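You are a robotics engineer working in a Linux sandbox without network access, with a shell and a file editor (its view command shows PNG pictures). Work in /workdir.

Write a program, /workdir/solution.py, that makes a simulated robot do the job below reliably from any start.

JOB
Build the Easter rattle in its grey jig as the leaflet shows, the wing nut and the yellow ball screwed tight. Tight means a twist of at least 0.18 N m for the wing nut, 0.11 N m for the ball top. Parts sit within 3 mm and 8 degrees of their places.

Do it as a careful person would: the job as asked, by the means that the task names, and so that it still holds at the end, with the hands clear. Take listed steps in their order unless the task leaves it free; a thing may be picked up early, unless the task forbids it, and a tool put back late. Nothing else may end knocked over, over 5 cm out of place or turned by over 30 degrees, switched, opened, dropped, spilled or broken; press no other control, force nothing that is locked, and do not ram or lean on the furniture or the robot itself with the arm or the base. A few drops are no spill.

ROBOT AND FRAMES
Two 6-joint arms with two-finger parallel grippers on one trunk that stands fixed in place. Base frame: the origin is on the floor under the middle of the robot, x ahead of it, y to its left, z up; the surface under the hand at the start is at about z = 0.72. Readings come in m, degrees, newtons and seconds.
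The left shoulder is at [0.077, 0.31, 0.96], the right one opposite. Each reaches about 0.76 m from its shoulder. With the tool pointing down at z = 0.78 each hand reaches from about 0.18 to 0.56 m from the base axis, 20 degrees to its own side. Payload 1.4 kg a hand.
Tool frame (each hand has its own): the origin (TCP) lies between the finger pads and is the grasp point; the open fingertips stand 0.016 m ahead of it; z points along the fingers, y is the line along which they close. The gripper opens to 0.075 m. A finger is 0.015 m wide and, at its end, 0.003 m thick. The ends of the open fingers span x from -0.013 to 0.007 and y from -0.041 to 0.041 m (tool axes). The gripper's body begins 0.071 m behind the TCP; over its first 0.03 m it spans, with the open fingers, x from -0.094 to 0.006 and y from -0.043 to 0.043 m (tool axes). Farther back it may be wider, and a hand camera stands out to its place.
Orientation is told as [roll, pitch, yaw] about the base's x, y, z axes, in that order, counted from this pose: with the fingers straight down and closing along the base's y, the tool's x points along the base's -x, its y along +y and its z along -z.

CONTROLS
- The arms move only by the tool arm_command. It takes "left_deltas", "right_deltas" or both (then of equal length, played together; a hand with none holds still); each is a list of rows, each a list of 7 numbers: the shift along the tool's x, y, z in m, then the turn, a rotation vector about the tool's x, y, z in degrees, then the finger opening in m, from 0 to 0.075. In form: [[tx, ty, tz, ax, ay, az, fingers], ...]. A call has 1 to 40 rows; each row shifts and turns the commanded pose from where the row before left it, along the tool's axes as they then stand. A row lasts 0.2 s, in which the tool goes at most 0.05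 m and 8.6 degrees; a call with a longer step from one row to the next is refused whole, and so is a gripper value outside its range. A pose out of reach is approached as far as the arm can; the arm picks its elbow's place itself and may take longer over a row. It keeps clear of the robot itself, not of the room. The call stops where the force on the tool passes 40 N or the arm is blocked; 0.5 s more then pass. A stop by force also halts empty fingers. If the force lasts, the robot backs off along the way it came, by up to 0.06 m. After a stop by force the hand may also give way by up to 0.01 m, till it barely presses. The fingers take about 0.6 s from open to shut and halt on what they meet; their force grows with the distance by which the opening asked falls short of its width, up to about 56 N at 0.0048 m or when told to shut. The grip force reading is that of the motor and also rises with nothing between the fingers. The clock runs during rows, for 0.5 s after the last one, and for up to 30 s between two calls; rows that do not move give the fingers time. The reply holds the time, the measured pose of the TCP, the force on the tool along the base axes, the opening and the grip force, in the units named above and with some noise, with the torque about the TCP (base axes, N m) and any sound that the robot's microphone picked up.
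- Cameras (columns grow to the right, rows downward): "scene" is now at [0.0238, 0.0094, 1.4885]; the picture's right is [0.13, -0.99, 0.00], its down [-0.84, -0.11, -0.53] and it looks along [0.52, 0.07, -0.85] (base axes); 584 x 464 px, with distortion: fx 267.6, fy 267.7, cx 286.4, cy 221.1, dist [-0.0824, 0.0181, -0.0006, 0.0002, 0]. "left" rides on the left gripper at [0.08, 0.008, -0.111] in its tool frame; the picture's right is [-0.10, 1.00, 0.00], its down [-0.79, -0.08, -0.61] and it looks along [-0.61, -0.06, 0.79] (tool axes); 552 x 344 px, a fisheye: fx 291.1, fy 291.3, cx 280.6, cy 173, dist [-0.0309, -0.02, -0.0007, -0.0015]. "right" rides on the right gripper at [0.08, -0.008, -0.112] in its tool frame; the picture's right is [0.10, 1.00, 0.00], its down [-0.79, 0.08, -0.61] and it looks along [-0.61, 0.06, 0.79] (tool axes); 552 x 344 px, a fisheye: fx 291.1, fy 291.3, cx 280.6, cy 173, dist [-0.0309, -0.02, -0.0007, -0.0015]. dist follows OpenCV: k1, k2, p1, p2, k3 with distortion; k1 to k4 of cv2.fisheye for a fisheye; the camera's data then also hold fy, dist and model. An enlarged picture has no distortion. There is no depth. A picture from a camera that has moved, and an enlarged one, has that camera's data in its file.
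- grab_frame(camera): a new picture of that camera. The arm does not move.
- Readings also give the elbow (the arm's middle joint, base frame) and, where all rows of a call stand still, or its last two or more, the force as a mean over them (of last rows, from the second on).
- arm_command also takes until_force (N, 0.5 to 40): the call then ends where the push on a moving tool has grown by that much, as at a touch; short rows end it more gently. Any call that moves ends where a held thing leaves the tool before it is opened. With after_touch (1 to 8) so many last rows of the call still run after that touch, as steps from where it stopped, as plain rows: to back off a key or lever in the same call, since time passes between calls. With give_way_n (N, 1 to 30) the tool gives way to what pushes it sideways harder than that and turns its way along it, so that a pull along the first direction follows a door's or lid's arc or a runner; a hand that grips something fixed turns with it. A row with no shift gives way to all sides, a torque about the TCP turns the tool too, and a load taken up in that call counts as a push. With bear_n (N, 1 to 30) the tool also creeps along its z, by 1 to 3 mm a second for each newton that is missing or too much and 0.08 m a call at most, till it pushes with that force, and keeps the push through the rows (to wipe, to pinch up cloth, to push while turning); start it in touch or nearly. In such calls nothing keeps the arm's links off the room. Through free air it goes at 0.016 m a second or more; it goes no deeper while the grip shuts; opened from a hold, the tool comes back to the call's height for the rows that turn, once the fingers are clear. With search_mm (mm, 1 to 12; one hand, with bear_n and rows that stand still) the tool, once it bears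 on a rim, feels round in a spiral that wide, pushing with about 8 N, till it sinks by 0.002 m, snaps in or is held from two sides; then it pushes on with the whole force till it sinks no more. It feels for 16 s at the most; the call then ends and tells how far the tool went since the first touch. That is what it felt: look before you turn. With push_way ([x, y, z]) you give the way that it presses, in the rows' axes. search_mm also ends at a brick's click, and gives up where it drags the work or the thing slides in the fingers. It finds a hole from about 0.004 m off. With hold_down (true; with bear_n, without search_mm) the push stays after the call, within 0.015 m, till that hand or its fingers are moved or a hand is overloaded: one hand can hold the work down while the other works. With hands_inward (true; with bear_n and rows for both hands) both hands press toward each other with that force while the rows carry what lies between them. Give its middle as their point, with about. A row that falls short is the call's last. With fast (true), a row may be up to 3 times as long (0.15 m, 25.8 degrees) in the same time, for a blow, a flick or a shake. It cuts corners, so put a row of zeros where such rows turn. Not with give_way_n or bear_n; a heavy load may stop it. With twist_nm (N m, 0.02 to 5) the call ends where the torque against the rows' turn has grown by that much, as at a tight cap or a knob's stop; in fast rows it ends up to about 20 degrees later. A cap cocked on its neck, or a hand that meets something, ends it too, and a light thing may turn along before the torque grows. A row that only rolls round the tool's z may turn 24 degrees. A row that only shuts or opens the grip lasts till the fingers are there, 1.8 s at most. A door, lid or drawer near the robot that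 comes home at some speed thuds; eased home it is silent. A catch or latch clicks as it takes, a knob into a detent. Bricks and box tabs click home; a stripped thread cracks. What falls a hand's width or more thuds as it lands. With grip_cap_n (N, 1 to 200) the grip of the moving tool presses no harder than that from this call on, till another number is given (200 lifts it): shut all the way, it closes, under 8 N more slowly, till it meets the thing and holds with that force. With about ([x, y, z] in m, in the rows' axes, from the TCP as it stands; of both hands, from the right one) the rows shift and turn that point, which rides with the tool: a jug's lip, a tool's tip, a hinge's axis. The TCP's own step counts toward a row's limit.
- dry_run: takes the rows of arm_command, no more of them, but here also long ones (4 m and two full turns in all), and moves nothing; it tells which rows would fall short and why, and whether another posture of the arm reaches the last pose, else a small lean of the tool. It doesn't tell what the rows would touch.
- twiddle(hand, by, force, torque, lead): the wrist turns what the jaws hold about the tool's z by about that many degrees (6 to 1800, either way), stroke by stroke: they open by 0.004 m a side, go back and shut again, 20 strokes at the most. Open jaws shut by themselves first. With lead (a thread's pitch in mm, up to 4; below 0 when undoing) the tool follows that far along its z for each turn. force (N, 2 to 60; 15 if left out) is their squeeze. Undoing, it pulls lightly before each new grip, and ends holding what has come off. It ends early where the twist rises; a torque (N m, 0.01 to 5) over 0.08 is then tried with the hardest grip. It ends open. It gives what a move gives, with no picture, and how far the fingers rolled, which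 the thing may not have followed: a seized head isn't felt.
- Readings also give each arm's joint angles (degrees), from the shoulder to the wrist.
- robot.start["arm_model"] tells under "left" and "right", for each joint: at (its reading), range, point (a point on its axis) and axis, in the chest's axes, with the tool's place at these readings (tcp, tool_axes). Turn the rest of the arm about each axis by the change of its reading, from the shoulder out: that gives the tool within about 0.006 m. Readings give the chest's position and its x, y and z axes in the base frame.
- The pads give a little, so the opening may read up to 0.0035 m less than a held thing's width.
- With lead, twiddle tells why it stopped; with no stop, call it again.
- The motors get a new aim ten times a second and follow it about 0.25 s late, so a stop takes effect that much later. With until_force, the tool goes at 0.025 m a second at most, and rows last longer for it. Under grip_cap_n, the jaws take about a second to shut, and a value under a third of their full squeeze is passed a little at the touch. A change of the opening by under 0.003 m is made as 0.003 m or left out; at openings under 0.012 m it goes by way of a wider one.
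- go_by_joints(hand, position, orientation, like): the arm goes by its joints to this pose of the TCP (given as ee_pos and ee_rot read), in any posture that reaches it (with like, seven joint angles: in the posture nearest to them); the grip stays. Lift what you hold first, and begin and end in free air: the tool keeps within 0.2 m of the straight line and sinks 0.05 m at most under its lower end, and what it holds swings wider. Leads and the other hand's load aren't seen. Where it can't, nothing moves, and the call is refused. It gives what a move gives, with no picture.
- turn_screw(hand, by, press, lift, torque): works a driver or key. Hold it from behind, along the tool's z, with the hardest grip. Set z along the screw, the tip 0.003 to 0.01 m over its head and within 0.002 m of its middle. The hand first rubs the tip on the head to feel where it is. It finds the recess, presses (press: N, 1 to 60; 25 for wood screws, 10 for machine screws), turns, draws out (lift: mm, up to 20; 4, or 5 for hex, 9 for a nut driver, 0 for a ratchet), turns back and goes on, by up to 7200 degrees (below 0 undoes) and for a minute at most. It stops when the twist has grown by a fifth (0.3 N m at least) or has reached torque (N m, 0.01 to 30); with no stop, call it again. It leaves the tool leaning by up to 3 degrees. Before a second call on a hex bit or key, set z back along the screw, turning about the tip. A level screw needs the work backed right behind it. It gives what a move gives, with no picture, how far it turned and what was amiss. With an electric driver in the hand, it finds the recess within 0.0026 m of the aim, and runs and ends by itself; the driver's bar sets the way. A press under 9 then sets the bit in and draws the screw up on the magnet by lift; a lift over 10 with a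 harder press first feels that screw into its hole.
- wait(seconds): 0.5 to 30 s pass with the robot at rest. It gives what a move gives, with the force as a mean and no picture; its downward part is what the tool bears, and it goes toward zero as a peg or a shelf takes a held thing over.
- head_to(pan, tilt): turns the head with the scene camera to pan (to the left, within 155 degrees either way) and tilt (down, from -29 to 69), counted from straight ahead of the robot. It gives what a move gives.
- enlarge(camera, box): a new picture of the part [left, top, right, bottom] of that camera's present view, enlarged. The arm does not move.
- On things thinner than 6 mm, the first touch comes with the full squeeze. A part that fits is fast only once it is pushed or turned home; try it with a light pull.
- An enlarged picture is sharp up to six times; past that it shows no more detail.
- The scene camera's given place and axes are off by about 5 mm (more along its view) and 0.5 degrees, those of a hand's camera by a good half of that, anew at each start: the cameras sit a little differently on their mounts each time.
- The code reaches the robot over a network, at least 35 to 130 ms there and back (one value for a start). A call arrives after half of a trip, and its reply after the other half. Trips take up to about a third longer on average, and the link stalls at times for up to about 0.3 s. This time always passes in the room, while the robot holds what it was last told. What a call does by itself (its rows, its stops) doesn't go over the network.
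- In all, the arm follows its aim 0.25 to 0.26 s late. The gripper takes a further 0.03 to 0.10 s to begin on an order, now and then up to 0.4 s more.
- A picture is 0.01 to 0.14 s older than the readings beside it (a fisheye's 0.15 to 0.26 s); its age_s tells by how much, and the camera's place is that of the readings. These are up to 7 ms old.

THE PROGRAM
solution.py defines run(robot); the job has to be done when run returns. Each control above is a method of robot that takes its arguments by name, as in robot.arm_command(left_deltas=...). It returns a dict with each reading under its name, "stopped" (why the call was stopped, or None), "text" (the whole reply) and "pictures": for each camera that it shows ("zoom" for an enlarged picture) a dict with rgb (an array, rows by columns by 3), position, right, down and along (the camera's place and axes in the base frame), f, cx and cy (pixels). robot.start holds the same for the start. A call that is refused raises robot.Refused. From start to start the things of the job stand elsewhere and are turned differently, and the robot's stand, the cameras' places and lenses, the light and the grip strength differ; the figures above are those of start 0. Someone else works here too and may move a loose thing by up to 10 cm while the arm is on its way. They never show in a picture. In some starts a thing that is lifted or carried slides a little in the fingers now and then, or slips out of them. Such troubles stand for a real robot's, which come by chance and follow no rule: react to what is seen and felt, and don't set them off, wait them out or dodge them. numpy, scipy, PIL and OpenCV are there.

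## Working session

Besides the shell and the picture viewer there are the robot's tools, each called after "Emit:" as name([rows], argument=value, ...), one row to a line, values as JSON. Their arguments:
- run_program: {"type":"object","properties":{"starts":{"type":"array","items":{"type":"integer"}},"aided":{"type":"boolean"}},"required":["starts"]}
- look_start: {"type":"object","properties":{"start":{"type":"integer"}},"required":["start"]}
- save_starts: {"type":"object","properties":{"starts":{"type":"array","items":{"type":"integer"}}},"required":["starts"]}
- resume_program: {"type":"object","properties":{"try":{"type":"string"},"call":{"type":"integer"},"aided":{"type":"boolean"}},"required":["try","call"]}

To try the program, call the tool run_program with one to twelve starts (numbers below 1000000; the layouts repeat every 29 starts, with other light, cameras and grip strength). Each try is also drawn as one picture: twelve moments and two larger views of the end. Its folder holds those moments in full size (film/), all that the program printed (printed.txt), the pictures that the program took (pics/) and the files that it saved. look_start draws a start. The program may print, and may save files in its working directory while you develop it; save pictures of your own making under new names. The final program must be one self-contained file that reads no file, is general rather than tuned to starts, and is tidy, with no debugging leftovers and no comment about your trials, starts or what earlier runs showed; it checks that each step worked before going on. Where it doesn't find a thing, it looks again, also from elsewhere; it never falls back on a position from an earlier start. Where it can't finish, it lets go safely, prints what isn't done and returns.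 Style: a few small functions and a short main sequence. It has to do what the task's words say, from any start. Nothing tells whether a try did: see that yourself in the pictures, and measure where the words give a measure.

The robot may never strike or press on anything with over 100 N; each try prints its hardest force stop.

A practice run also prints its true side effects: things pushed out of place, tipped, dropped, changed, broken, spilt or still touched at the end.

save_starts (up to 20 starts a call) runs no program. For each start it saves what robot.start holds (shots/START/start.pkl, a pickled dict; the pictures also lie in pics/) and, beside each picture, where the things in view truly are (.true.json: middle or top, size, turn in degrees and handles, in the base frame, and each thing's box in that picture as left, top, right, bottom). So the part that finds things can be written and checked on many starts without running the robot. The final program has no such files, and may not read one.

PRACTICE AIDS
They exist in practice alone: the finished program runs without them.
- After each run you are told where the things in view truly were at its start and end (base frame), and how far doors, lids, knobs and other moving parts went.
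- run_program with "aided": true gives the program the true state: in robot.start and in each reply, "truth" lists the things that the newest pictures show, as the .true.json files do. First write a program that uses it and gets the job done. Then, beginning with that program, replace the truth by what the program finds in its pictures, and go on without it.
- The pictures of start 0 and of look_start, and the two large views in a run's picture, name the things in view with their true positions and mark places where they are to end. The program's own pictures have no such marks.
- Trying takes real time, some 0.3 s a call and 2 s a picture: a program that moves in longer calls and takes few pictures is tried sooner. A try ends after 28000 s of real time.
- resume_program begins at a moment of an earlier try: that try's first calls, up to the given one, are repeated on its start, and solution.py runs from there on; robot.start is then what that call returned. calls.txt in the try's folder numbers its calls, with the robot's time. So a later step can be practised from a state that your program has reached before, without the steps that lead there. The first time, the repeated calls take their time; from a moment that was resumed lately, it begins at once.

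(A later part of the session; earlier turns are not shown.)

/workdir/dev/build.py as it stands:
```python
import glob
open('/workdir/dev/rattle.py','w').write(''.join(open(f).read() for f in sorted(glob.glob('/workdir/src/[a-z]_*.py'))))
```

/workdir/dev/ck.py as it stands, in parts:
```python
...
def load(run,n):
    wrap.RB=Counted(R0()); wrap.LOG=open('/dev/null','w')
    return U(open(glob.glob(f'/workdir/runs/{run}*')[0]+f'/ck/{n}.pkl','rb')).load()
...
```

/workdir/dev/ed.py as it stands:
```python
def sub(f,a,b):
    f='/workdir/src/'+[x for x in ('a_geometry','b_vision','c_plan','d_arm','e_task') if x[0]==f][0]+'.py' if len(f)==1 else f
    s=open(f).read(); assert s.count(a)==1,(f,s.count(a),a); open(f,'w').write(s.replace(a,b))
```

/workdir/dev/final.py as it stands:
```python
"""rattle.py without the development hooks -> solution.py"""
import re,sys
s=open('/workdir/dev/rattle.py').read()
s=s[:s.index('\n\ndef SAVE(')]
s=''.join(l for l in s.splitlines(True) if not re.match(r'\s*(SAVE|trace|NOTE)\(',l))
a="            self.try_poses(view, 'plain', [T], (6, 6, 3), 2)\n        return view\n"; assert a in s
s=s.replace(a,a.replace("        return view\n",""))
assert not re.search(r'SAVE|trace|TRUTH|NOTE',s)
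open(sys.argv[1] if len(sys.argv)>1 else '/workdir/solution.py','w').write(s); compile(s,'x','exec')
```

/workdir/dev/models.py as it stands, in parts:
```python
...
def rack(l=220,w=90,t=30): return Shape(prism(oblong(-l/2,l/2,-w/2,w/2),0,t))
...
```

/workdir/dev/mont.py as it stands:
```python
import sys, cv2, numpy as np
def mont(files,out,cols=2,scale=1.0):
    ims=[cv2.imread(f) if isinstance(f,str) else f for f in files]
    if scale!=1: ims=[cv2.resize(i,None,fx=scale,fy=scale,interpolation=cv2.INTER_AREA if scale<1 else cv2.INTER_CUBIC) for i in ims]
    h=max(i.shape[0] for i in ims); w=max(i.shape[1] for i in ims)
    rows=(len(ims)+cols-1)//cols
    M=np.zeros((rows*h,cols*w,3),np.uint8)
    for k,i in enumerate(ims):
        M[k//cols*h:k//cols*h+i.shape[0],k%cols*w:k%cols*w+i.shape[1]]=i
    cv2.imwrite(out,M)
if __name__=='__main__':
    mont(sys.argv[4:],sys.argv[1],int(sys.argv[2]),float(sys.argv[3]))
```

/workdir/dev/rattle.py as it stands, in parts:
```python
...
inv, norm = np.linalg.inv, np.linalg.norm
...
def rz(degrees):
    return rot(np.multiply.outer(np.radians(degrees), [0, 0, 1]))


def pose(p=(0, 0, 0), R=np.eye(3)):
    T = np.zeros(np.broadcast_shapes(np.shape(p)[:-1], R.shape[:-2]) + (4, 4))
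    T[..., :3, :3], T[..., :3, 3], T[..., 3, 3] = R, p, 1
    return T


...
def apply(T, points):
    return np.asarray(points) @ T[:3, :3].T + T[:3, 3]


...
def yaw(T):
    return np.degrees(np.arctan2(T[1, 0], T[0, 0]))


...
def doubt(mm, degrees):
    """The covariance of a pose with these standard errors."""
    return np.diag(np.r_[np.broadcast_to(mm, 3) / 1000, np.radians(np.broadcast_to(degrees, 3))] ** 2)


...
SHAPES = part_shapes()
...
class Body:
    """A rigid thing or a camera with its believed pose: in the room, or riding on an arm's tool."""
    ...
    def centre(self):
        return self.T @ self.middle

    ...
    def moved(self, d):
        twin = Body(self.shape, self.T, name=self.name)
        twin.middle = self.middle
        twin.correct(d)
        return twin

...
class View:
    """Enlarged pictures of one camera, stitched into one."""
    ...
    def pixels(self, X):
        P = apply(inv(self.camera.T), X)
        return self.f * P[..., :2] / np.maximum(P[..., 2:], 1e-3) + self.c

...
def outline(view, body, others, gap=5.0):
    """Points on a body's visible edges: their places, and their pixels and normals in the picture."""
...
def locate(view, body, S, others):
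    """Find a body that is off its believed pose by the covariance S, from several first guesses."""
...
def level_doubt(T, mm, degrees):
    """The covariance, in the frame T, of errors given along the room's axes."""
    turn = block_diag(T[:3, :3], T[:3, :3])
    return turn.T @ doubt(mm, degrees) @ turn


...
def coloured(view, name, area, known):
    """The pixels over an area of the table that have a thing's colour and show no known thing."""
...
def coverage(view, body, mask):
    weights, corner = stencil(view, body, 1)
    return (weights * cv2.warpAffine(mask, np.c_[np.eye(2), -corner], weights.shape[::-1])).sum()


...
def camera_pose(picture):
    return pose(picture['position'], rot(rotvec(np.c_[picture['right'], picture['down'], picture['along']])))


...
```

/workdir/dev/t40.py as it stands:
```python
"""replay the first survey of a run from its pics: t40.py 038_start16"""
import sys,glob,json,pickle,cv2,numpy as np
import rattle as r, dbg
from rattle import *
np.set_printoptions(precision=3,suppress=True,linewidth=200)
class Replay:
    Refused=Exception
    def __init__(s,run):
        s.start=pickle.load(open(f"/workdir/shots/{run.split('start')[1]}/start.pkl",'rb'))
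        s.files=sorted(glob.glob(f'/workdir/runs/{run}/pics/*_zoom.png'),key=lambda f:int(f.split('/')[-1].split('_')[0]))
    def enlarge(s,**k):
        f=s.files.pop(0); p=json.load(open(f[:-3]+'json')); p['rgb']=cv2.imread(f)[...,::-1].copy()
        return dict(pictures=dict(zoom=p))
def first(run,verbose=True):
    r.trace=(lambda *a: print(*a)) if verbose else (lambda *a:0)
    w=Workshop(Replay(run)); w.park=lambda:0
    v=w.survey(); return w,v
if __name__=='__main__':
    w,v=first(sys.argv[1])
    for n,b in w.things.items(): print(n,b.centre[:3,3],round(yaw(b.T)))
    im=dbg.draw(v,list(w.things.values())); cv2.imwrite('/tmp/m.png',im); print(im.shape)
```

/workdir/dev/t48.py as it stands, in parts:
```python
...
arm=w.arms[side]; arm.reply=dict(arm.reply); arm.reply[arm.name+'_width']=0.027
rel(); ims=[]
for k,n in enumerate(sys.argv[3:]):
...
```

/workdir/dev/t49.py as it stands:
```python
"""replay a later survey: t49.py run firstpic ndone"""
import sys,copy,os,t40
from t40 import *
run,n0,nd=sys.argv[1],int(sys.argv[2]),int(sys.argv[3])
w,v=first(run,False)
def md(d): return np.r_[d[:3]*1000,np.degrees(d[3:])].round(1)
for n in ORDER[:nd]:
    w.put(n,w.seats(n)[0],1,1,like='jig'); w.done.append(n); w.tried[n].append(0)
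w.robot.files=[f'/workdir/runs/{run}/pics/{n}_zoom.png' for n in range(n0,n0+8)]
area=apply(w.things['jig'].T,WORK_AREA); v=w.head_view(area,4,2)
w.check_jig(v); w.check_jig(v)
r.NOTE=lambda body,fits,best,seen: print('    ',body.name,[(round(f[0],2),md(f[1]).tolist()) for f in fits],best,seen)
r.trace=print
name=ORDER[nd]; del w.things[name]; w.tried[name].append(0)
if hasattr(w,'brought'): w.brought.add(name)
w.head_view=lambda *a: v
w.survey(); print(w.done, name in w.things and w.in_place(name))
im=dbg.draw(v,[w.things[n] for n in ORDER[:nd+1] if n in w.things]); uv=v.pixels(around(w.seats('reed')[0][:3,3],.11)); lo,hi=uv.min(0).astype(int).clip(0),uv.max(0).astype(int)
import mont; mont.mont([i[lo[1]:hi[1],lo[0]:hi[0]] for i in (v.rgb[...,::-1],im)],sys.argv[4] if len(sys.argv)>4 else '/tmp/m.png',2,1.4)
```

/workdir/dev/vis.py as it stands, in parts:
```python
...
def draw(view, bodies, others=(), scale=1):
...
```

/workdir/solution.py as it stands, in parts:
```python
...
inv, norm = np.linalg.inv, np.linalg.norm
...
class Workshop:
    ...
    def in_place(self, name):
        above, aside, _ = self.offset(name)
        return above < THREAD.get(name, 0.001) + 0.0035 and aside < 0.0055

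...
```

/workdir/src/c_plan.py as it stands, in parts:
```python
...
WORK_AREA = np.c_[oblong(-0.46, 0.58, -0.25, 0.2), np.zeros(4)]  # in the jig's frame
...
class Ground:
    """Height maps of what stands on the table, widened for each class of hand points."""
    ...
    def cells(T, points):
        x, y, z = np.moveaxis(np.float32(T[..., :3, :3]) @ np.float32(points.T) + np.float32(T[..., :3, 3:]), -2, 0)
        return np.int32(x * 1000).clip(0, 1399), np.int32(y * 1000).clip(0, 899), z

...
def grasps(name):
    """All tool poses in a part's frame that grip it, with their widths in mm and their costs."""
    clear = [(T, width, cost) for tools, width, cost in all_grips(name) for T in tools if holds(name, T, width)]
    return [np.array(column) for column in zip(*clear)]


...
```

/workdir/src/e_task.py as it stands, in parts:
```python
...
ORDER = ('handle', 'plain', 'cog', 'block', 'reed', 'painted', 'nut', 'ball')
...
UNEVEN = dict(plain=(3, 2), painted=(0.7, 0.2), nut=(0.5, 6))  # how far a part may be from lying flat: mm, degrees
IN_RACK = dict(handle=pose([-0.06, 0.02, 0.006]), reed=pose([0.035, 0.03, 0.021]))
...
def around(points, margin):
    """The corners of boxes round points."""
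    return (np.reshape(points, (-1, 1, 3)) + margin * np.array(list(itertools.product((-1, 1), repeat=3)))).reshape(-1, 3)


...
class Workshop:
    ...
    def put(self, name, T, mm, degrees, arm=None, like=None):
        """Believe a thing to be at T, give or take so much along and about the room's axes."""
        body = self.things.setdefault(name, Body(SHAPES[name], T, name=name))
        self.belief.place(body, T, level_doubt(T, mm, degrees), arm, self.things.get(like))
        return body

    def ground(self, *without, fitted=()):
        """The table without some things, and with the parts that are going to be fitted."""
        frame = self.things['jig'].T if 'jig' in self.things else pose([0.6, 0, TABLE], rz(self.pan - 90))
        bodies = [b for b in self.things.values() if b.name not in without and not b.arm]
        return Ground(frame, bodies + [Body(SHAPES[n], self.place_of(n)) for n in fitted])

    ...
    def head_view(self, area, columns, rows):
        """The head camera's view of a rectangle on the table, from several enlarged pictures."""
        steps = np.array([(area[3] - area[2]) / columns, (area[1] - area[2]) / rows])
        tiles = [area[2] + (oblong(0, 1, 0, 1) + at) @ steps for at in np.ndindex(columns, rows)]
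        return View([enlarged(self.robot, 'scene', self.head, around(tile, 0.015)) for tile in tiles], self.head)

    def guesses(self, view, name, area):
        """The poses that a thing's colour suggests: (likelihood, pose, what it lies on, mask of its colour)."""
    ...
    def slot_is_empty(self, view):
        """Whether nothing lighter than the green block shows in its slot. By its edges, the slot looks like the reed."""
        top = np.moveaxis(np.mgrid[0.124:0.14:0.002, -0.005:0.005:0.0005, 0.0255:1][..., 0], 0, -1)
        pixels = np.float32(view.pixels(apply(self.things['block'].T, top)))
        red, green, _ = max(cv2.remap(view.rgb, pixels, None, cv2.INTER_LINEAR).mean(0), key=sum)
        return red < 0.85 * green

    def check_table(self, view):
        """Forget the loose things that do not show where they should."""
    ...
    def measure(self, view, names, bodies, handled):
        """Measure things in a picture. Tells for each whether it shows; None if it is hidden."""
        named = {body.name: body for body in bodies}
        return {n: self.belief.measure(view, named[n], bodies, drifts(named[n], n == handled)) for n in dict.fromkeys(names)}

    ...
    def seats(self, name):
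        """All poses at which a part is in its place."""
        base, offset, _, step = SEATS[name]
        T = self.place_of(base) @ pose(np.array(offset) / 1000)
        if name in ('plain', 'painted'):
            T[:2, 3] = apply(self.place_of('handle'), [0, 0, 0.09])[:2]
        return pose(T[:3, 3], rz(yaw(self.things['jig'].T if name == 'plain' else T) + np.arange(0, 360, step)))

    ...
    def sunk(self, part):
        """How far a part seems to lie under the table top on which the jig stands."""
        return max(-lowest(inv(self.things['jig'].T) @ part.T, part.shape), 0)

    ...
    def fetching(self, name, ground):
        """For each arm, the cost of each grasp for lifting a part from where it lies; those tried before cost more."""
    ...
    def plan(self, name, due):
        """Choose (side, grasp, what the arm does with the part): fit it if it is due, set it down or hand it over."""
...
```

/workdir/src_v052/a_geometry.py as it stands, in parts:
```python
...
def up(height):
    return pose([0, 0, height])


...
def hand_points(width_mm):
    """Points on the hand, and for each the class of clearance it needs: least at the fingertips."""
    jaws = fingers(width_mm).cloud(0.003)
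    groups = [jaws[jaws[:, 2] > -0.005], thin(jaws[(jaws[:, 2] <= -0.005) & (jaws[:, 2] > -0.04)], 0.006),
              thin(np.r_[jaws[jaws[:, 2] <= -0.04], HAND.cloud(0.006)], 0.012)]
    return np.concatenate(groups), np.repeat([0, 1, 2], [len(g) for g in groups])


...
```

```bash
cd /workdir/dev; export PYTHONPATH=.:$PYTHONPATH OMP_NUM_THREADS=1 OPENBLAS_NUM_THREADS=1; cat >> t49.py <<'E'
if os.environ.get('ALL'):
    w.things.pop(name,None); shape=SHAPES[name]; out=[]
    for likelihood,T,bed,mask in w.guesses(v,name,area):
        aside,height,tilt=dict(table=(3,*UNEVEN.get(name,(0,0))),things=(3,3,3),rack=(0.8,0.3,1.2))[bed]
        S=level_doubt(T,(aside,aside,height),(tilt,tilt,1+0.3/shape.size))+doubt(.5,.1)
        edges,d,_=locate(v,Body(shape,T),S,w.things.values()); body=Body(shape,T).moved(d); c=coverage(v,body,mask)
        out.append((likelihood*max(c,0)**.5*max(edges,0)**2,likelihood,bed,round(edges,2),round(c,2),body.centre[:3,3],body.T[2,:3],len(outline(v,body,w.things.values())[0]),len(outline(v,body,[])[0]),body))
    out.sort(key=lambda o:-o[0])
    for o in out[:8]: print(*o[:-1])
    uv=v.pixels(around(out[0][5],.08)); lo,hi=uv.min(0).astype(int).clip(0),uv.max(0).astype(int)
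    mont.mont([dbg.draw(v,[o[-1]],w.things.values())[lo[1]:hi[1],lo[0]:hi[0]] for o in out[:3]],'/tmp/m.png',3,1.2)
E
ALL=1 python t49.py 052_start749 435 4 /tmp/a.png | tail -9
```

```text
['handle', 'plain', 'cog', 'block'] False
0.6906572470463765 1 things 0.99 0.5 [ 0.618 -0.271  0.718] [0.023 1.    0.009] 37 131
0.6904918097206121 1 things 0.99 0.5 [ 0.618 -0.271  0.718] [-0.023  1.    -0.009] 37 131
0.679985057334121 1 table 0.99 0.49 [ 0.616 -0.271  0.721] [-0.  1. -0.] 37 130
0.679890833301521 1 table 0.98 0.49 [ 0.616 -0.271  0.721] [0. 1. 0.] 36 130
0.5498755908563614 1 rack 0.83 0.65 [ 0.589 -0.257  0.753] [-0.003  0.001  1.   ] 90 132
0.33806076641526067 0.85 things 0.67 0.79 [ 0.588 -0.256  0.763] [-0.018  0.106  0.994] 123 131
0.33787018888660697 0.85 things 0.67 0.79 [ 0.588 -0.256  0.763] [-0.018  0.105  0.994] 122 131
0.3343118795163742 0.85 things 0.67 0.79 [ 0.588 -0.256  0.763] [ 0.015 -0.105  0.994] 126 131
```

View /tmp/m.png

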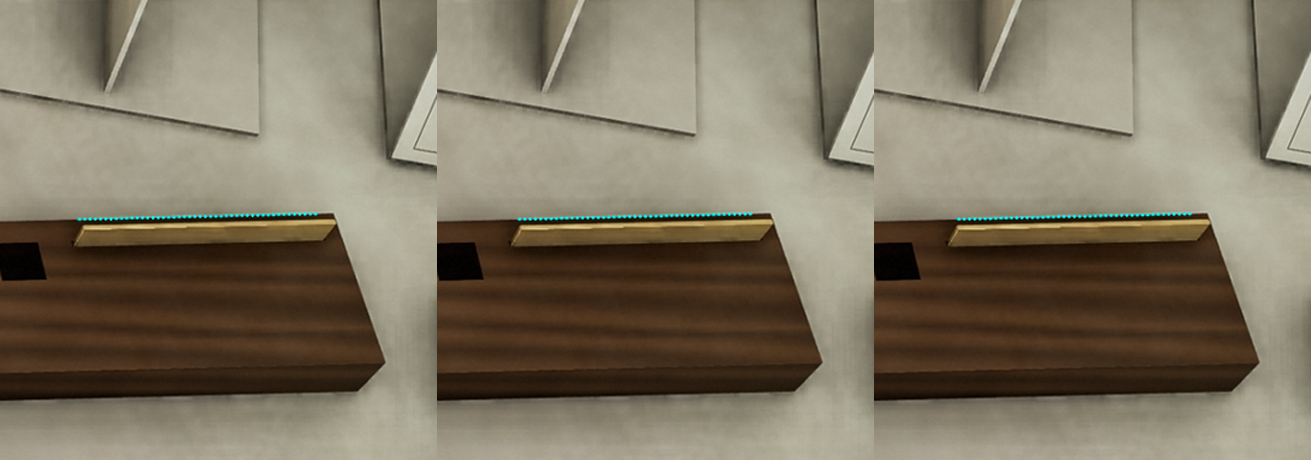

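```bash
cd /workdir/dev; export PYTHONPATH=.:$PYTHONPATH OMP_NUM_THREADS=1 OPENBLAS_NUM_THREADS=1; cat > t52.py <<'E'
"""scores of an empty rack in later surveys"""
import sys,os,t40
from t40 import *
for run in sys.argv[1:]:
    w,v=first(run,False)
    a=sorted(int(f.split('_')[0]) for f in os.listdir(f'/workdir/runs/{run}/pics') if f.endswith('zoom.png'))
    for n in ORDER: w.things.pop(n,None)
    for n0 in [a[i] for i in range(len(a)-7) if a[i+7]-a[i]==7 and (i==0 or a[i]-a[i-1]>1)][1:3]:
        w.robot.files=[f'/workdir/runs/{run}/pics/{n:03d}_zoom.png' for n in range(n0,n0+8)]
        area=apply(w.things['jig'].T,WORK_AREA); v=w.head_view(area,4,2)
        w.check_table(v)
        for name in IN_RACK:
            shape=SHAPES[name]; mask=coloured(v,name,area,w.things.values())
            for R in rz([0,180]):
                T=w.things['rack'].T@pose(R=R)@IN_RACK[name]; S=level_doubt(T,(.8,.8,.3),(1.2,1.2,1+0.3/shape.size))+doubt(.5,.1)
                edges,d,_=locate(v,Body(shape,T),S,w.things.values()); c=coverage(v,Body(shape,T).moved(d),mask)
                print(run,n0,name,round(edges,2),round(c,2),round(max(c,0)**.5*max(edges,0)**2,3))
E
python t52.py 052_start719 052_start840 052_start924 052_start749; grep -n "tried\[name\] else 3\|1 if self.tried" ../src_v0*/e_task.py | head
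```

```text
../src_v032/e_task.py:105:                yield 1 if self.tried[name] else 3, self.things['rack'].T @ pose(R=R) @ IN_RACK[name], 'rack', mask
../src_v035/e_task.py:107:                yield 1 if self.tried[name] else 3, self.things['rack'].T @ pose(R=R) @ IN_RACK[name], 'rack', mask
../src_v037/e_task.py:107:                yield 1 if self.tried[name] else 3, self.things['rack'].T @ pose(R=R) @ IN_RACK[name], 'rack', mask
../src_v044/e_task.py:107:                yield 1 if self.tried[name] else 3, self.things['rack'].T @ pose(R=R) @ IN_RACK[name], 'rack', mask
../src_v049/e_task.py:107:                yield 1 if self.tried[name] else 3, self.things['rack'].T @ pose(R=R) @ IN_RACK[name], 'rack', mask
../src_v052/e_task.py:107:                yield 1 if self.tried[name] else 3, self.things['rack'].T @ pose(R=R) @ IN_RACK[name], 'rack', mask
  File "/workdir/dev/t52.py", line 5, in <module>
    w,v=first(run,False)
        ~~~~~^^^^^^^^^^^
  File "/workdir/dev/t40.py", line 16, in first
    w=Workshop(Replay(run)); w.park=lambda:0
               ~~~~~~^^^^^
  File "/workdir/dev/t40.py", line 9, in __init__
    s.start=pickle.load(open(f"/workdir/shots/{run.split('start')[1]}/start.pkl",'rb'))
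                        ~~~~^^^^^^^^^^^^^^^^^^^^^^^^^^^^^^^^^^^^^^^^^^^^^^^^^^^^^^^^^^
FileNotFoundError: [Errno 2] No such file or directory: '/workdir/shots/719/start.pkl'
```

```bash
cd /workdir/dev; export PYTHONPATH=.:$PYTHONPATH OMP_NUM_THREADS=1 OPENBLAS_NUM_THREADS=1; python t52.py 052_start840 052_start924 052_start749
```

```text
052_start840 364 handle 0.08 0.0 0.0
052_start840 364 handle 0.05 0.01 0.0
052_start840 364 reed 0.9 0.62 0.634
052_start840 364 reed 0.16 0.0 0.0
052_start840 811 handle 0.08 0.0 0.0
052_start840 811 handle 0.04 0.0 0.0
052_start840 811 reed 0.26 0.0 0.0
052_start840 811 reed 0.15 0.0 0.0
052_start924 542 handle 0.06 0.0 0.0
052_start924 542 handle 0.01 -0.01 0.0
052_start924 542 reed 0.9 0.67 0.662
052_start924 542 reed 0.1 0.0 0.0
052_start924 1521 handle 0.07 0.0 0.0
052_start924 1521 handle 0.02 0.0 0.0
052_start924 1521 reed 0.23 0.0 0.0
052_start924 1521 reed 0.12 0.0 0.0
052_start749 435 handle 0.07 -0.01 0.0
052_start749 435 handle 0.04 0.0 0.0
052_start749 435 reed 0.13 0.0 0.0
052_start749 435 reed 0.82 0.65 0.548
052_start749 1423 handle 0.07 -0.01 0.0
052_start749 1423 handle 0.04 0.0 0.0
052_start749 1423 reed 0.14 0.0 0.0
052_start749 1423 reed 0.82 0.66 0.542
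```

```bash
cd /workdir/dev; export PYTHONPATH=.:$PYTHONPATH OMP_NUM_THREADS=1 OPENBLAS_NUM_THREADS=1; python - <<'E'
from ed import sub
sub('e',"yield 1 if self.tried[name] else 3,","yield 2 if self.tried[name] else 3,")
sub('e',"""        top = np.moveaxis(np.mgrid[0.124:0.14:0.002, -0.005:0.005:0.0005, 0.0255:1][..., 0], 0, -1)
""","""        top = np.array([[(x, y, 25.5) for y in np.arange(-5, 5, 0.5)] for x in range(124, 141)]) / 1000
""")
E
python build.py; cat > t53.py <<'E'
import sys,os,t40,mont
from t40 import *
run,a,b=sys.argv[1],int(sys.argv[2]),int(sys.argv[3])
w,v=first(run,False); ims=[]
for n in ORDER[:4]:
    w.put(n,w.seats(n)[0],1,1,like='jig'); w.done.append(n)
for n in range(a,b):
    f=f'/workdir/runs/{run}/pics/{n:03d}_zoom.png'
    if not os.path.exists(f) or json.load(open(f[:-3]+'json'))['position'][2]<1.3: continue
    w.robot.files=[f]; v=View([w.robot.enlarge()['pictures']['zoom']],w.head)
    for k in ('jig','block'): w.belief.measure(v,w.things[k],w.things.values())
    top = np.array([[(x, y, 25.5) for y in np.arange(-5, 5, 0.5)] for x in range(124, 141)]) / 1000
    px=np.float32(v.pixels(apply(w.things['block'].T, top))); c=max(cv2.remap(v.rgb,px,None,1).mean(0),key=sum)
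    print(n,c.round(),round(c[0]/c[1],2),w.slot_is_empty(v))
    u=np.int32(px.mean((0,1))); im=v.rgb[max(u[1]-70,0):u[1]+70,max(u[0]-110,0):u[0]+80,::-1].copy(); cv2.putText(im,f'{n} {w.slot_is_empty(v)}',(0,12),0,.45,(255,0,255)); ims.append(im)
mont.mont(ims,sys.argv[4],7,1)
E
python t53.py 052_start924 560 650 /tmp/m.png; python t49.py 052_start749 435 4 /tmp/a.png | tail -3
```

```text
567 [0. 0. 0.] nan False
575 [32. 69. 30.] 0.46 True
578 [174. 154. 106.] 1.13 False
581 [89. 85. 45.] 1.04 False
584 [32. 70. 31.] 0.47 True
587 [166. 151. 104.] 1.1 False
590 [160. 139.  85.] 1.15 False
593 [157. 136.  82.] 1.15 False
596 [167. 145.  89.] 1.15 False
599 [160. 139.  84.] 1.15 False
603 [154. 133.  80.] 1.16 False
606 [155. 135.  81.] 1.15 False
610 [151. 129.  76.] 1.17 False
614 [146. 122.  67.] 1.2 False
617 [166. 138.  79.] 1.2 False
620 [186. 157.  97.] 1.18 False
623 [184. 154.  94.] 1.19 False
626 [184. 154.  94.] 1.2 False
629 [187. 159. 102.] 1.18 False
632 [180. 155.  96.] 1.16 False
637 [160. 133.  84.] 1.2 False
search reed 0.1099572032117262 [-0.003  0.001  1.   ]
     reed [(np.float64(0.79), [-0.2, 0.0, 0.0, 0.0, -0.3, -0.2])] 0 True
['handle', 'plain', 'cog', 'block'] False/workdir/dev/t53.py:14: RuntimeWarning: invalid value encountered in scalar divide
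  print(n,c.round(),round(c[0]/c[1],2),w.slot_is_empty(v))
```

View /tmp/m.png

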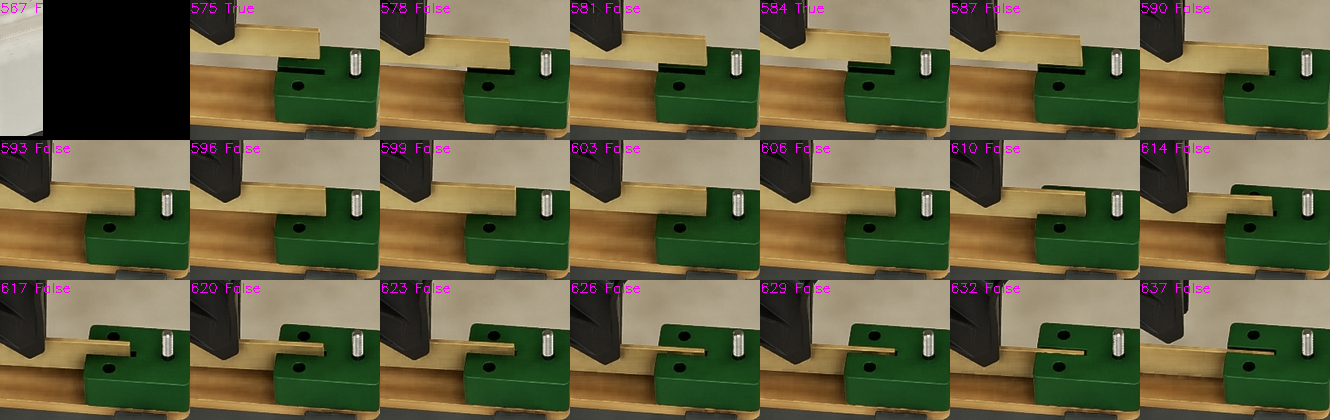

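```bash
cd /workdir/dev; export PYTHONPATH=.:$PYTHONPATH OMP_NUM_THREADS=1 OPENBLAS_NUM_THREADS=1; cat >> t49.py <<'E'
if os.environ.get('PLAN'):
    p=w.things[name]; print(p.centre[:3,3],apply(inv(w.things['jig'].T),p.centre[:3,3]),p.T[2,:3],yaw(p.T))
    f=w.fetching(name,w.ground(name)); print({s:(np.isfinite(c).sum(),c.min()) for s,c in f.items()})
    f=w.fetching(name,Ground(w.things['jig'].T,[])); print('bare',{s:(np.isfinite(c).sum(),c.min()) for s,c in f.items()})
    x=w.plan(name,True); print(x[:2],x[2] and (x[2].func.__name__,(p.T@grasps(name)[0][x[1]])))
    uv=v.pixels(around(p.centre[:3,3],.07)); lo,hi=uv.min(0).astype(int).clip(0),uv.max(0).astype(int)
    mont.mont([i[lo[1]:hi[1],lo[0]:hi[0]] for i in (v.rgb[...,::-1],dbg.draw(v,[p]))],'/tmp/m.png',2,2)
E
PLAN=1 python t49.py 052_start840 811 6 /tmp/a.png | tail -12; tail -80 ../runs/052_start840/calls.txt | awk '{printf "%s:%s ",$1,$4}'
```

```text
     painted [(np.float64(0.81), [0.0, -0.1, 0.1, -0.1, 0.1, 0.0])] 0 True
     nut [(np.float64(0.25), [0.6, -0.4, 1.9, 0.0, 0.0, 2.8])] 0 False
     ball [(np.float64(0.91), [0.0, -0.0, -0.0, -0.0, -0.0, -0.0])] 0 True
     rack [(np.float64(0.9), [-0.0, 0.2, 0.1, -0.0, -0.1, 0.6])] 0 True
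     rest [(np.float64(0.84), [-0.1, 0.1, -0.3, -0.1, 0.0, 0.1])] 0 True
search nut 0.030247606424362288 [-0.024  0.857 -0.515]
     nut [(np.float64(0.63), [-0.1, 0.1, -0.1, 0.6, -0.0, 0.1])] 0 True
['handle', 'plain', 'cog', 'block', 'reed', 'painted'] False
[0.688 0.106 0.725] [0.115 0.182 0.006] [-0.023  0.851 -0.524] -147.40519488249453
{1: (np.int64(0), np.float64(inf)), -1: (np.int64(0), np.float64(inf))}
bare {1: (np.int64(27), np.float64(4.755276841899044)), -1: (np.int64(0), np.float64(inf))}
(0, 0) None
741:arm_command 742:arm_command 743:arm_command 744:enlarge 745:arm_command 746:enlarge 747:arm_command 748:enlarge 749:arm_command 750:arm_command 751:arm_command 752:arm_command 753:arm_command 754:arm_command 755:arm_command 756:arm_command 757:arm_command 758:arm_command 759:arm_command 760:arm_command 761:arm_command 762:enlarge 763:enlarge 764:enlarge 765:enlarge 766:enlarge 767:enlarge 768:enlarge 769:enlarge 770:arm_command 771:enlarge 772:enlarge 773:enlarge 774:enlarge 775:enlarge 776:enlarge 777:enlarge 778:enlarge 779:enlarge 780:enlarge 781:enlarge 782:enlarge 783:enlarge 784:enlarge 785:enlarge 786:enlarge 787:enlarge 788:enlarge 789:enlarge 790:enlarge 791:enlarge 792:enlarge 793:enlarge 794:enlarge 795:enlarge 796:enlarge 797:enlarge 798:enlarge 799:enlarge 800:enlarge 801:enlarge 802:enlarge 803:enlarge 804:enlarge 805:enlarge 806:enlarge 807:enlarge 808:enlarge 809:enlarge 810:enlarge 811:enlarge 812:enlarge 813:enlarge 814:enlarge 815:enlarge 816:enlarge 817:enlarge 818:enlarge 819:arm_command 820:arm_command 
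```

View /tmp/m.png

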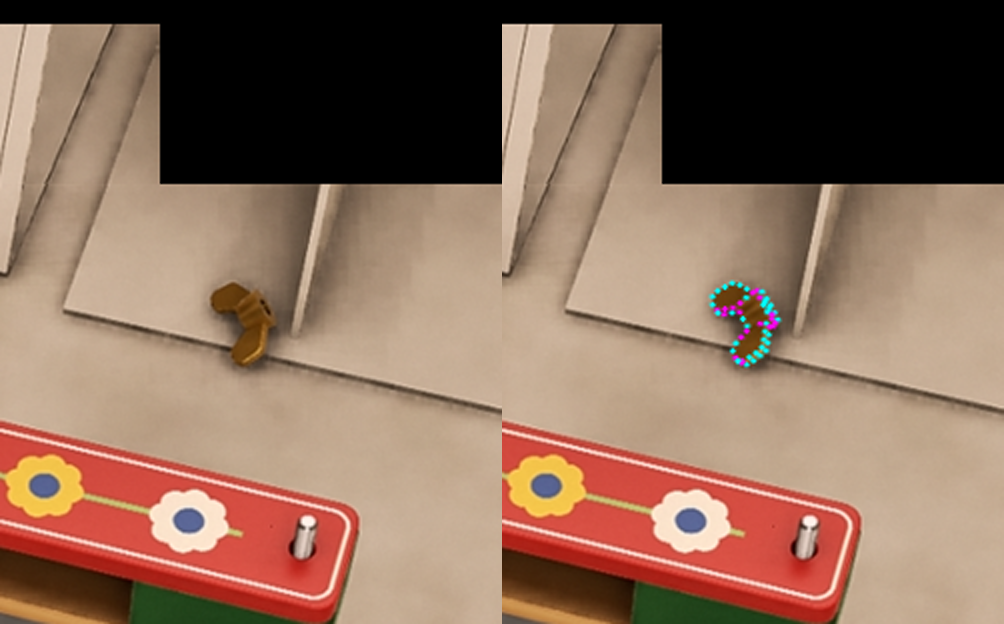

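```bash
cd /workdir/dev; export PYTHONPATH=.:$PYTHONPATH OMP_NUM_THREADS=1 OPENBLAS_NUM_THREADS=1; sed -n 224,293p ../src/a_geometry.py; cat >> t49.py <<'E'
    tools,widths,own=grasps(name); g=w.ground(name); T=up(w.sunk(p)+.002)@p.T
    for k in np.argsort(f[1])[:27]:
        pts,cl=hand_points(widths[k]+6); i,j,z=g.cells(g.back@T@tools[k],pts); d=z-g.maps[cl,i,j]; m=d.argmin()
        print(k,f[1][k].round(1),widths[k],'z',(T@tools[k])[:3,2].round(2),'y',(T@tools[k])[:3,1].round(2),'room',round(d[m]*1000),'at',i[m]-600,j[m]-500,round(z[m]*1000),'hand',(pts[m]*1000).round())
E
PLAN=1 python t49.py 052_start840 811 6 /tmp/a.png | tail -27
```

```text
@functools.lru_cache(None)
def fingers(width_mm):
    """Both fingers in the tool's frame: (z, far edge, thickness) from the palm to the tips."""
    levels = [(-61, -95.4, 25.5), (-54.7, -95.4, 24.5), (-49, -74, 23.5), (-38, -53.4, 19),
              (-20, -36.9, 11.4), (-10.1, -28.5, 7.5), (14.5, -6.2, 3.2), (16, -4.2, 2.9)]
    return Shape(*[loft([(oblong(far, 6.8 + (16 - z) / 250,
                                 *sorted(side * (width_mm / 2 + np.array([(10 - z) / 21.4, thick])))), z)
                         for z, far, thick in levels]) for side in (-1, 1)], creases=False)


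PALM = Shape(prism(oblong(-90, 7, -45, 45), -88, -61))
HAND = Shape(PALM.placed(np.eye(4)), turned([(30, -205), (30, -88)], -44, n=12),
             prism(oblong(-20, 80, -12, 12), -122, -110), prism(oblong(-17, 8, -20, 20), -161, -136, R=ry(-37.7)))
FOREARM_SHAPE = Shape(prism(square(70), 0, 290))


@functools.lru_cache(None)
def hand_points(width_mm):
    """Points on the hand, and for each the class of clearance it needs: least at the fingertips."""
    jaws = fingers(width_mm).cloud(0.003)
    groups = [jaws[jaws[:, 2] > -0.005], thin(jaws[(jaws[:, 2] <= -0.005) & (jaws[:, 2] > -0.04)], 0.006),
              thin(np.r_[jaws[jaws[:, 2] <= -0.04], HAND.cloud(0.006)], 0.012)]
    return np.concatenate(groups), np.repeat([0, 1, 2], [len(g) for g in groups])


# ---------------------------------------------------------------- kinematics (radians)

SIDES = dict(left=1, right=-1)
DOWN = np.diag([-1., 1., -1.])
LIMITS = np.radians([[-140, -80, 27, -82, 8, -112], [165, 110, 165, 82, 172, 112]])  # for planning
RANGE = np.radians([[-145, -85, 5, -85, 5, -115], [170, 115, 172, 85, 175, 115]])  # for commands
WRIST = np.array([-0.044, 0, -0.1663, 1])  # in the tool's frame
UPPER_ARM, FOREARM, ELBOW_BEND = 0.264, np.hypot(0.245, 0.06), np.arctan2(0.06, 0.245)


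def joints(side, T):
    """Joint angles for tool poses; out of reach, the arm points at them with its elbow nearly straight."""
    x, z = T[..., :3, 0], T[..., :3, 2]
    wrist = T[..., :3, :] @ WRIST - [0.06, 0.3 * side, 0.96]
    out = unit(wrist * [1, 1, 0])
    across = np.cross([0, 0, 1], out)
    fifth = unit(np.cross(z, across))
    link = np.cross(across, fifth)
    r, h = dot(wrist - 0.074 * link, out) - 0.02, (wrist - 0.074 * link)[..., 2]
    elbow = np.arccos(((r * r + h * h - UPPER_ARM ** 2 - FOREARM ** 2) / (2 * UPPER_ARM * FOREARM)).clip(-1, 0.99))
    q2 = np.arctan2(r, h) - np.arctan2(FOREARM * np.sin(elbow), UPPER_ARM + FOREARM * np.cos(elbow))
    q3 = elbow + ELBOW_BEND
    return np.stack([-side * np.arctan2(out[..., 1], out[..., 0]), q2, q3,
                     np.arctan2(-fifth[..., 2], dot(fifth, out)) - q2 - q3 + np.pi,
                     np.pi / 2 + side * np.arctan2(dot(z, across), dot(z, link)),
                     side * np.arctan2(dot(x, np.cross(z, fifth)), -dot(x, fifth))], -1)


def chain(side, q):
    """The tool's pose, and a point and the axis of each joint."""
    points = np.array([[.06, 0, -.04], [.08, 0, 0], [.08, 0, .264], [.325, 0, .324], [.325, 0, .25], [.325, 0, .25]])
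    points = points + [0, 0.3 * side, 0.96]
    axes = np.array([[0, 0, -side], [0, 1, 0], [0, 1, 0], [0, 1, 0], [side, 0, 0], [0, 0, side]], float)
    T = np.eye(4)
    for k, R in enumerate(rot(axes * (q - np.radians([0, 0, 90, 90, 90, 0]))[:, None])):
        step = pose(points[k] - R @ points[k], R)
        points[k], axes[k], T = apply(T, points[k]), T[:3, :3] @ axes[k], T @ step
    return T @ pose([0.281, 0.3 * side, 1.0437], DOWN), points, axes


def slack(side, T):
    """How many degrees tool poses keep from the nearest joint limit; below zero they are out of reach."""
    q = joints(side, T)
    return np.degrees(np.minimum(q - LIMITS[0], LIMITS[1] - q).min(-1))
238 4.8 33 z [ 0.43 -0.65 -0.62] y [0.84 0.54 0.02] room -145 at 47 189 44 hand [  7.  43. -51.]
3021 7.4 33 z [ 0.55 -0.48 -0.68] y [0.67 0.74 0.02] room -82 at 50 175 51 hand [  7.  43. -51.]
1105 7.7 31 z [ 0.63 -0.25 -0.74] y [0.37 0.93 0.01] room -91 at 72 25 36 hand [ 102.  -20. -119.]
3187 8.0 26 z [ 0.73  0.02 -0.68] y [-0.04  1.   -0.01] room -100 at 101 17 27 hand [ 102.   20. -119.]
3061 8.0 32 z [ 0.65 -0.33 -0.68] y [0.46 0.89 0.01] room -100 at 54 24 27 hand [ 105.  -20. -122.]
3121 8.1 29 z [ 0.65 -0.15 -0.74] y [ 0.22  0.98 -0.  ] room -86 at 68 26 41 hand [ 102.   10. -119.]
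1106 8.2 31 z [ 0.69 -0.27 -0.67] y [0.37 0.93 0.01] room -104 at 71 23 22 hand [ 102.  -20. -119.]
3230 8.3 23 z [ 0.75  0.22 -0.62] y [-0.3   0.95 -0.02] room -114 at 146 18 13 hand [ 102.   20. -119.]
3022 8.3 33 z [ 0.59 -0.52 -0.62] y [0.67 0.74 0.02] room -75 at 47 172 46 hand [  7.  43. -51.]
3060 8.3 32 z [ 0.6  -0.3  -0.74] y [0.46 0.89 0.01] room -85 at 55 26 41 hand [ 105.  -20. -122.]
3122 8.3 29 z [ 0.71 -0.16 -0.68] y [ 0.22  0.98 -0.  ] room -100 at 58 26 27 hand [ 102.   20. -119.]
2973 8.7 33 z [ 0.43 -0.65 -0.62] y [0.84 0.54 0.02] room -142 at 48 189 47 hand [  7.  43. -51.]
463 8.7 33 z [ 0.43 -0.65 -0.62] y [0.84 0.54 0.02] room -144 at 48 189 45 hand [  7.  43. -51.]
3188 9.0 26 z [ 0.79  0.03 -0.62] y [-0.04  1.   -0.01] room -115 at 101 16 12 hand [ 102.   20. -119.]
3062 9.1 32 z [ 0.7  -0.36 -0.61] y [0.46 0.89 0.01] room -115 at 53 23 12 hand [ 105.  -20. -122.]
1107 9.2 31 z [ 0.74 -0.29 -0.61] y [0.37 0.93 0.01] room -119 at 69 18 8 hand [ 105.  -20. -122.]
3123 9.3 29 z [ 0.77 -0.17 -0.61] y [ 0.22  0.98 -0.  ] room -115 at 58 25 12 hand [ 102.   20. -119.]
3083 9.8 29 z [ 0.74 -0.02 -0.67] y [0.4  0.81 0.43] room -90 at 70 22 37 hand [ 102.  -20. -119.]
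3084 10.7 29 z [ 0.79 -0.07 -0.61] y [0.4  0.81 0.43] room -103 at 64 23 24 hand [ 102.  -20. -119.]
3149 11.0 24 z [ 0.78  0.13 -0.62] y [0.18 0.89 0.42] room -104 at 107 15 23 hand [ 102.  -20. -119.]
3085 11.6 29 z [ 0.82 -0.12 -0.55] y [0.4  0.81 0.43] room -116 at 56 22 11 hand [ 105.  -20. -122.]
3150 11.9 24 z [ 0.83  0.09 -0.56] y [0.18 0.89 0.42] room -117 at 100 12 10 hand [ 105.  -20. -122.]
3186 13.5 26 z [ 0.67  0.02 -0.74] y [-0.04  1.   -0.01] room -86 at 100 19 41 hand [ 102.   20. -119.]
777 14.4 20 z [ 0.7   0.36 -0.62] y [-0.53  0.84 -0.11] room -86 at 184 25 32 hand [  92.   20. -133.]
3229 14.6 23 z [ 0.7   0.21 -0.69] y [-0.3   0.95 -0.02] room -100 at 145 19 27 hand [ 102.   20. -119.]
1960 15.2 23 z [ 0.47 -0.11 -0.87] y [ 0.66 -0.61  0.44] room -47 at 39 190 146 hand [  93.   20. -108.]
3082 15.8 29 z [ 0.69  0.04 -0.72] y [0.4  0.81 0.43] room -77 at 77 23 49 hand [ 102.  -20. -119.]
```

```bash
cd /workdir/dev; export PYTHONPATH=.:$PYTHONPATH OMP_NUM_THREADS=1 OPENBLAS_NUM_THREADS=1; cp ../src_v052/c_plan.py ../src/c_plan.py; python - <<'E'
from ed import sub
sub('e',"""        at = 'rack' in self.things and abs(inv(self.things['rack'].T) @ part.T)
        return norm((at - abs(IN_RACK[part.name]))[:3, 3]) < 0.005
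""","""        rack = self.things.get('rack')
        return rack and norm((abs(inv(rack.T) @ part.T) - abs(IN_RACK[part.name]))[:3, 3]) < 0.005
""")
sub('e',"""        Tells whether the part may be where it is believed to be.
""","""        Tells whether the part may be where it is believed to be. The hand sees the reed edge on and cannot tell
        whether it has shifted: that is left to the head, or to the rack in which the reed stands.
""")
E
python build.py; sed -i "s/^    rel(); ims/    print('racked',w.in_rack(w.things['reed'])); rel(); ims/" t48.py; RACK=1 python t48.py 052_start924 -1 507 509 527 530 | grep -v fingers;  RACK=1 python t48.py 052_start749 -1 428 431 | grep -v fingers; python final.py; python -m pyflakes ../solution.py 2>&1 | head; diff ../solution.py final_v052.py; timeout 500 python t42.py 24 | tail -3
```

```text
  reed in rack [35.053 29.993 20.996] tilt [-0.014  0.145] yaw 0.0 low 21.0
507
     rack [(np.float64(0.96), [0.2, -8.8, 2.5, -1.3, -0.7, 2.5])] 0 True
     reed [(np.float64(0.94), [-0.2, -0.3, -0.1, -0.3, 0.1, 0.2])] 0 True
     rack [(np.float64(0.99), [-0.2, 0.1, 0.0, 0.1, -0.0, 0.0])] 0 True
racked True
  reed in rack [34.991 29.704 21.02 ] tilt [-0.207 -0.145] yaw 0.1 low 20.8
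509
     rack [(np.float64(0.99), [-0.2, -0.4, 0.1, 0.2, -0.2, 0.1])] 0 True
     reed [(np.float64(0.73), [0.4, 0.1, -0.8, 1.5, -0.7, 0.0])] 0 True
racked True
  reed in rack [35.326 30.292 20.753] tilt [0.232 1.361] yaw 0.1 low 20.5
527
     reed [(np.float64(0.77), [-0.2, 1.7, 0.3, 0.0, 0.1, 0.1])] 0 True
     rack [(np.float64(0.97), [-0.9, 0.1, 0.2, -0.0, 0.2, 0.1])] 0 True
racked True
  reed in rack [35.463 30.393 20.749] tilt [0.254 1.164] yaw 0.1 low 20.4
530
     rack [(np.float64(0.99), [-0.0, -0.1, 0.3, -0.1, -0.1, 0.1])] 0 True
     reed [(np.float64(0.66), [0.1, -0.1, -0.8, 0.0, -0.3, 0.1])] 0 True
racked True
  reed in rack [35.598 30.305 20.523] tilt [0.372 1.278] yaw 0.1 low 20.1
  reed in rack [-35.103 -29.951  20.989] tilt [-0.285  0.137] yaw -179.8 low 20.7
428
     rack [(np.float64(0.88), [-6.9, 9.5, 6.2, 2.1, 1.8, 1.3])] 0 True
     rack [(np.float64(0.95), [0.4, 0.3, -0.4, 0.0, 0.2, -0.0])] 0 True
     reed [(np.float64(0.97), [-0.1, -0.2, 0.0, 0.0, -0.0, -0.0])] 0 True
racked True
  reed in rack [-35.085 -29.842  21.023] tilt [-0.301  0.145] yaw -179.8 low 20.7
431
     rack [(np.float64(0.88), [2.5, -1.3, -2.4, 0.2, -0.6, 0.4])] 0 True
     reed [(np.float64(0.81), [-2.3, 0.8, -1.0, -0.0, -1.0, -0.1])] 0 True
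racked True
  reed in rack [-35.137 -29.907  20.907] tilt [-0.147  0.28 ] yaw -179.9 low 20.7
python3.13: No module named pyflakes
1179d1178
<         self.brought = set()  # the parts that have been held over their seats
1220c1219
<                 yield 2 if self.tried[name] else 3, self.things['rack'].T @ pose(R=R) @ IN_RACK[name], 'rack', mask
---
>                 yield 1 if self.tried[name] else 3, self.things['rack'].T @ pose(R=R) @ IN_RACK[name], 'rack', mask
1313c1312
<         for name in self.brought.intersection(ORDER[len(self.done):][:1]):
---
>         for name in filter(self.tried.get, ORDER[len(self.done):][:1]):
1317,1325d1315
<         if 'reed' in self.things and self.in_place('reed') and 'painted' not in self.done and self.slot_is_empty(view):
<             del self.things['reed'], self.done[ORDER.index('reed'):]
< 
<     def slot_is_empty(self, view):
<         """Whether nothing lighter than the green block shows in its slot. By its edges, the slot looks like the reed."""
<         top = np.array([[(x, y, 25.5) for y in np.arange(-5, 5, 0.5)] for x in range(124, 141)]) / 1000
<         pixels = np.float32(view.pixels(apply(self.things['block'].T, top)))
<         red, green, _ = max(cv2.remap(view.rgb, pixels, None, cv2.INTER_LINEAR).mean(0), key=sum)
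<         return red < 0.85 * green
1350,1351c1340
<         Tells whether the part may be where it is believed to be. The hand sees the reed edge on and cannot tell
<         whether it has shifted: that is left to the head, or to the rack in which the reed stands.
---
>         Tells whether the part may be where it is believed to be.
1355,1356c1344
<         handled = None if edge_on or 'rack' in beside else name
<         seen = [self.measure(view, [name, *beside] if part.arm else [*beside, name], bodies, handled)[name]]
---
>         seen = [self.measure(view, [name, *beside] if part.arm else [*beside, name], bodies, None if edge_on else name)[name]]
1422,1426d1409
<     def in_rack(self, part):
<         """Whether a part stands in its slot of the rack."""
<         rack = self.things.get('rack')
<         return rack and norm((abs(inv(rack.T) @ part.T) - abs(IN_RACK[part.name]))[:3, 3]) < 0.005
< 
1487d1469
<         beside = ['fingers', 'rack'] if name == 'reed' and self.in_rack(part) else ['fingers']
1495c1477
<             if height > 0.01 and not self.look(arm, name, beside):
---
>             if height > 0.01 and not self.look(arm, name, ['fingers']):
1623d1604
<         self.brought.add(name)
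24 ok 14s nut:r>table
```

```bash
cd /workdir/dev; export PYTHONPATH=.:$PYTHONPATH OMP_NUM_THREADS=1 OPENBLAS_NUM_THREADS=1; python - <<'E'
from ed import sub
sub('e',"""        if 'reed' in self.things and self.in_place('reed') and 'painted' not in self.done and self.slot_is_empty(view):
""","""        seated = [name for name in ('reed', 'painted') if name in self.things and self.in_place(name)]
        if seated == ['reed'] and self.slot_is_empty(view):
""")
sub('e',"red < 0.85 * green","red < 0.78 * green")
E
python build.py; python t49.py 052_start749 435 4 /tmp/a.png | tail -3; python t49.py 052_start840 811 6 /tmp/a.png | tail -2; python t49.py 052_start840 811 5 /tmp/a.png | tail -2; python t53.py 052_start840 470 560 /tmp/m.png 2>/dev/null| tr '\n' ';'; python final.py; cp ../solution.py final_v053.py; rm -rf ../src_v053; cp -r ../src ../src_v053; rm -rf ../runs/052_start719/pics; python -c "print([(n,n%29) for n in (1010,1040,1072,1093,1104,1138,1170,1202,1235,1269,1280,1317)])"
```

```text
search reed 0.1099572032117262 [-0.003  0.001  1.   ]
     reed [(np.float64(0.79), [-0.2, 0.0, 0.0, 0.0, -0.3, -0.2])] 0 True
['handle', 'plain', 'cog', 'block'] False
     nut [(np.float64(0.63), [-0.1, 0.1, -0.1, 0.6, -0.0, 0.1])] 0 True
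['handle', 'plain', 'cog', 'block', 'reed', 'painted'] False
     nut [(np.float64(0.64), [0.0, -0.0, -0.1, 0.2, 0.0, -0.4])] 0 True
['handle', 'plain', 'cog', 'block'] False
470 [25. 19. 15.] 1.3 False;474 [28. 22. 17.] 1.31 False;477 [31. 24. 20.] 1.29 False;480 [38. 30. 25.] 1.27 False;483 [41. 33. 28.] 1.25 False;486 [42. 33. 29.] 1.25 False;492 [29. 23. 18.] 1.28 False;510 [0. 0. 0.] nan False;517 [0. 0. 0.] nan False;548 [68. 56. 48.] 1.21 False;555 [66. 98. 56.] 0.67 True;558 [112.  99.  55.] 1.13 False;[(1010, 24), (1040, 25), (1072, 28), (1093, 20), (1104, 2), (1138, 7), (1170, 10), (1202, 13), (1235, 17), (1269, 22), (1280, 4), (1317, 12)]
```

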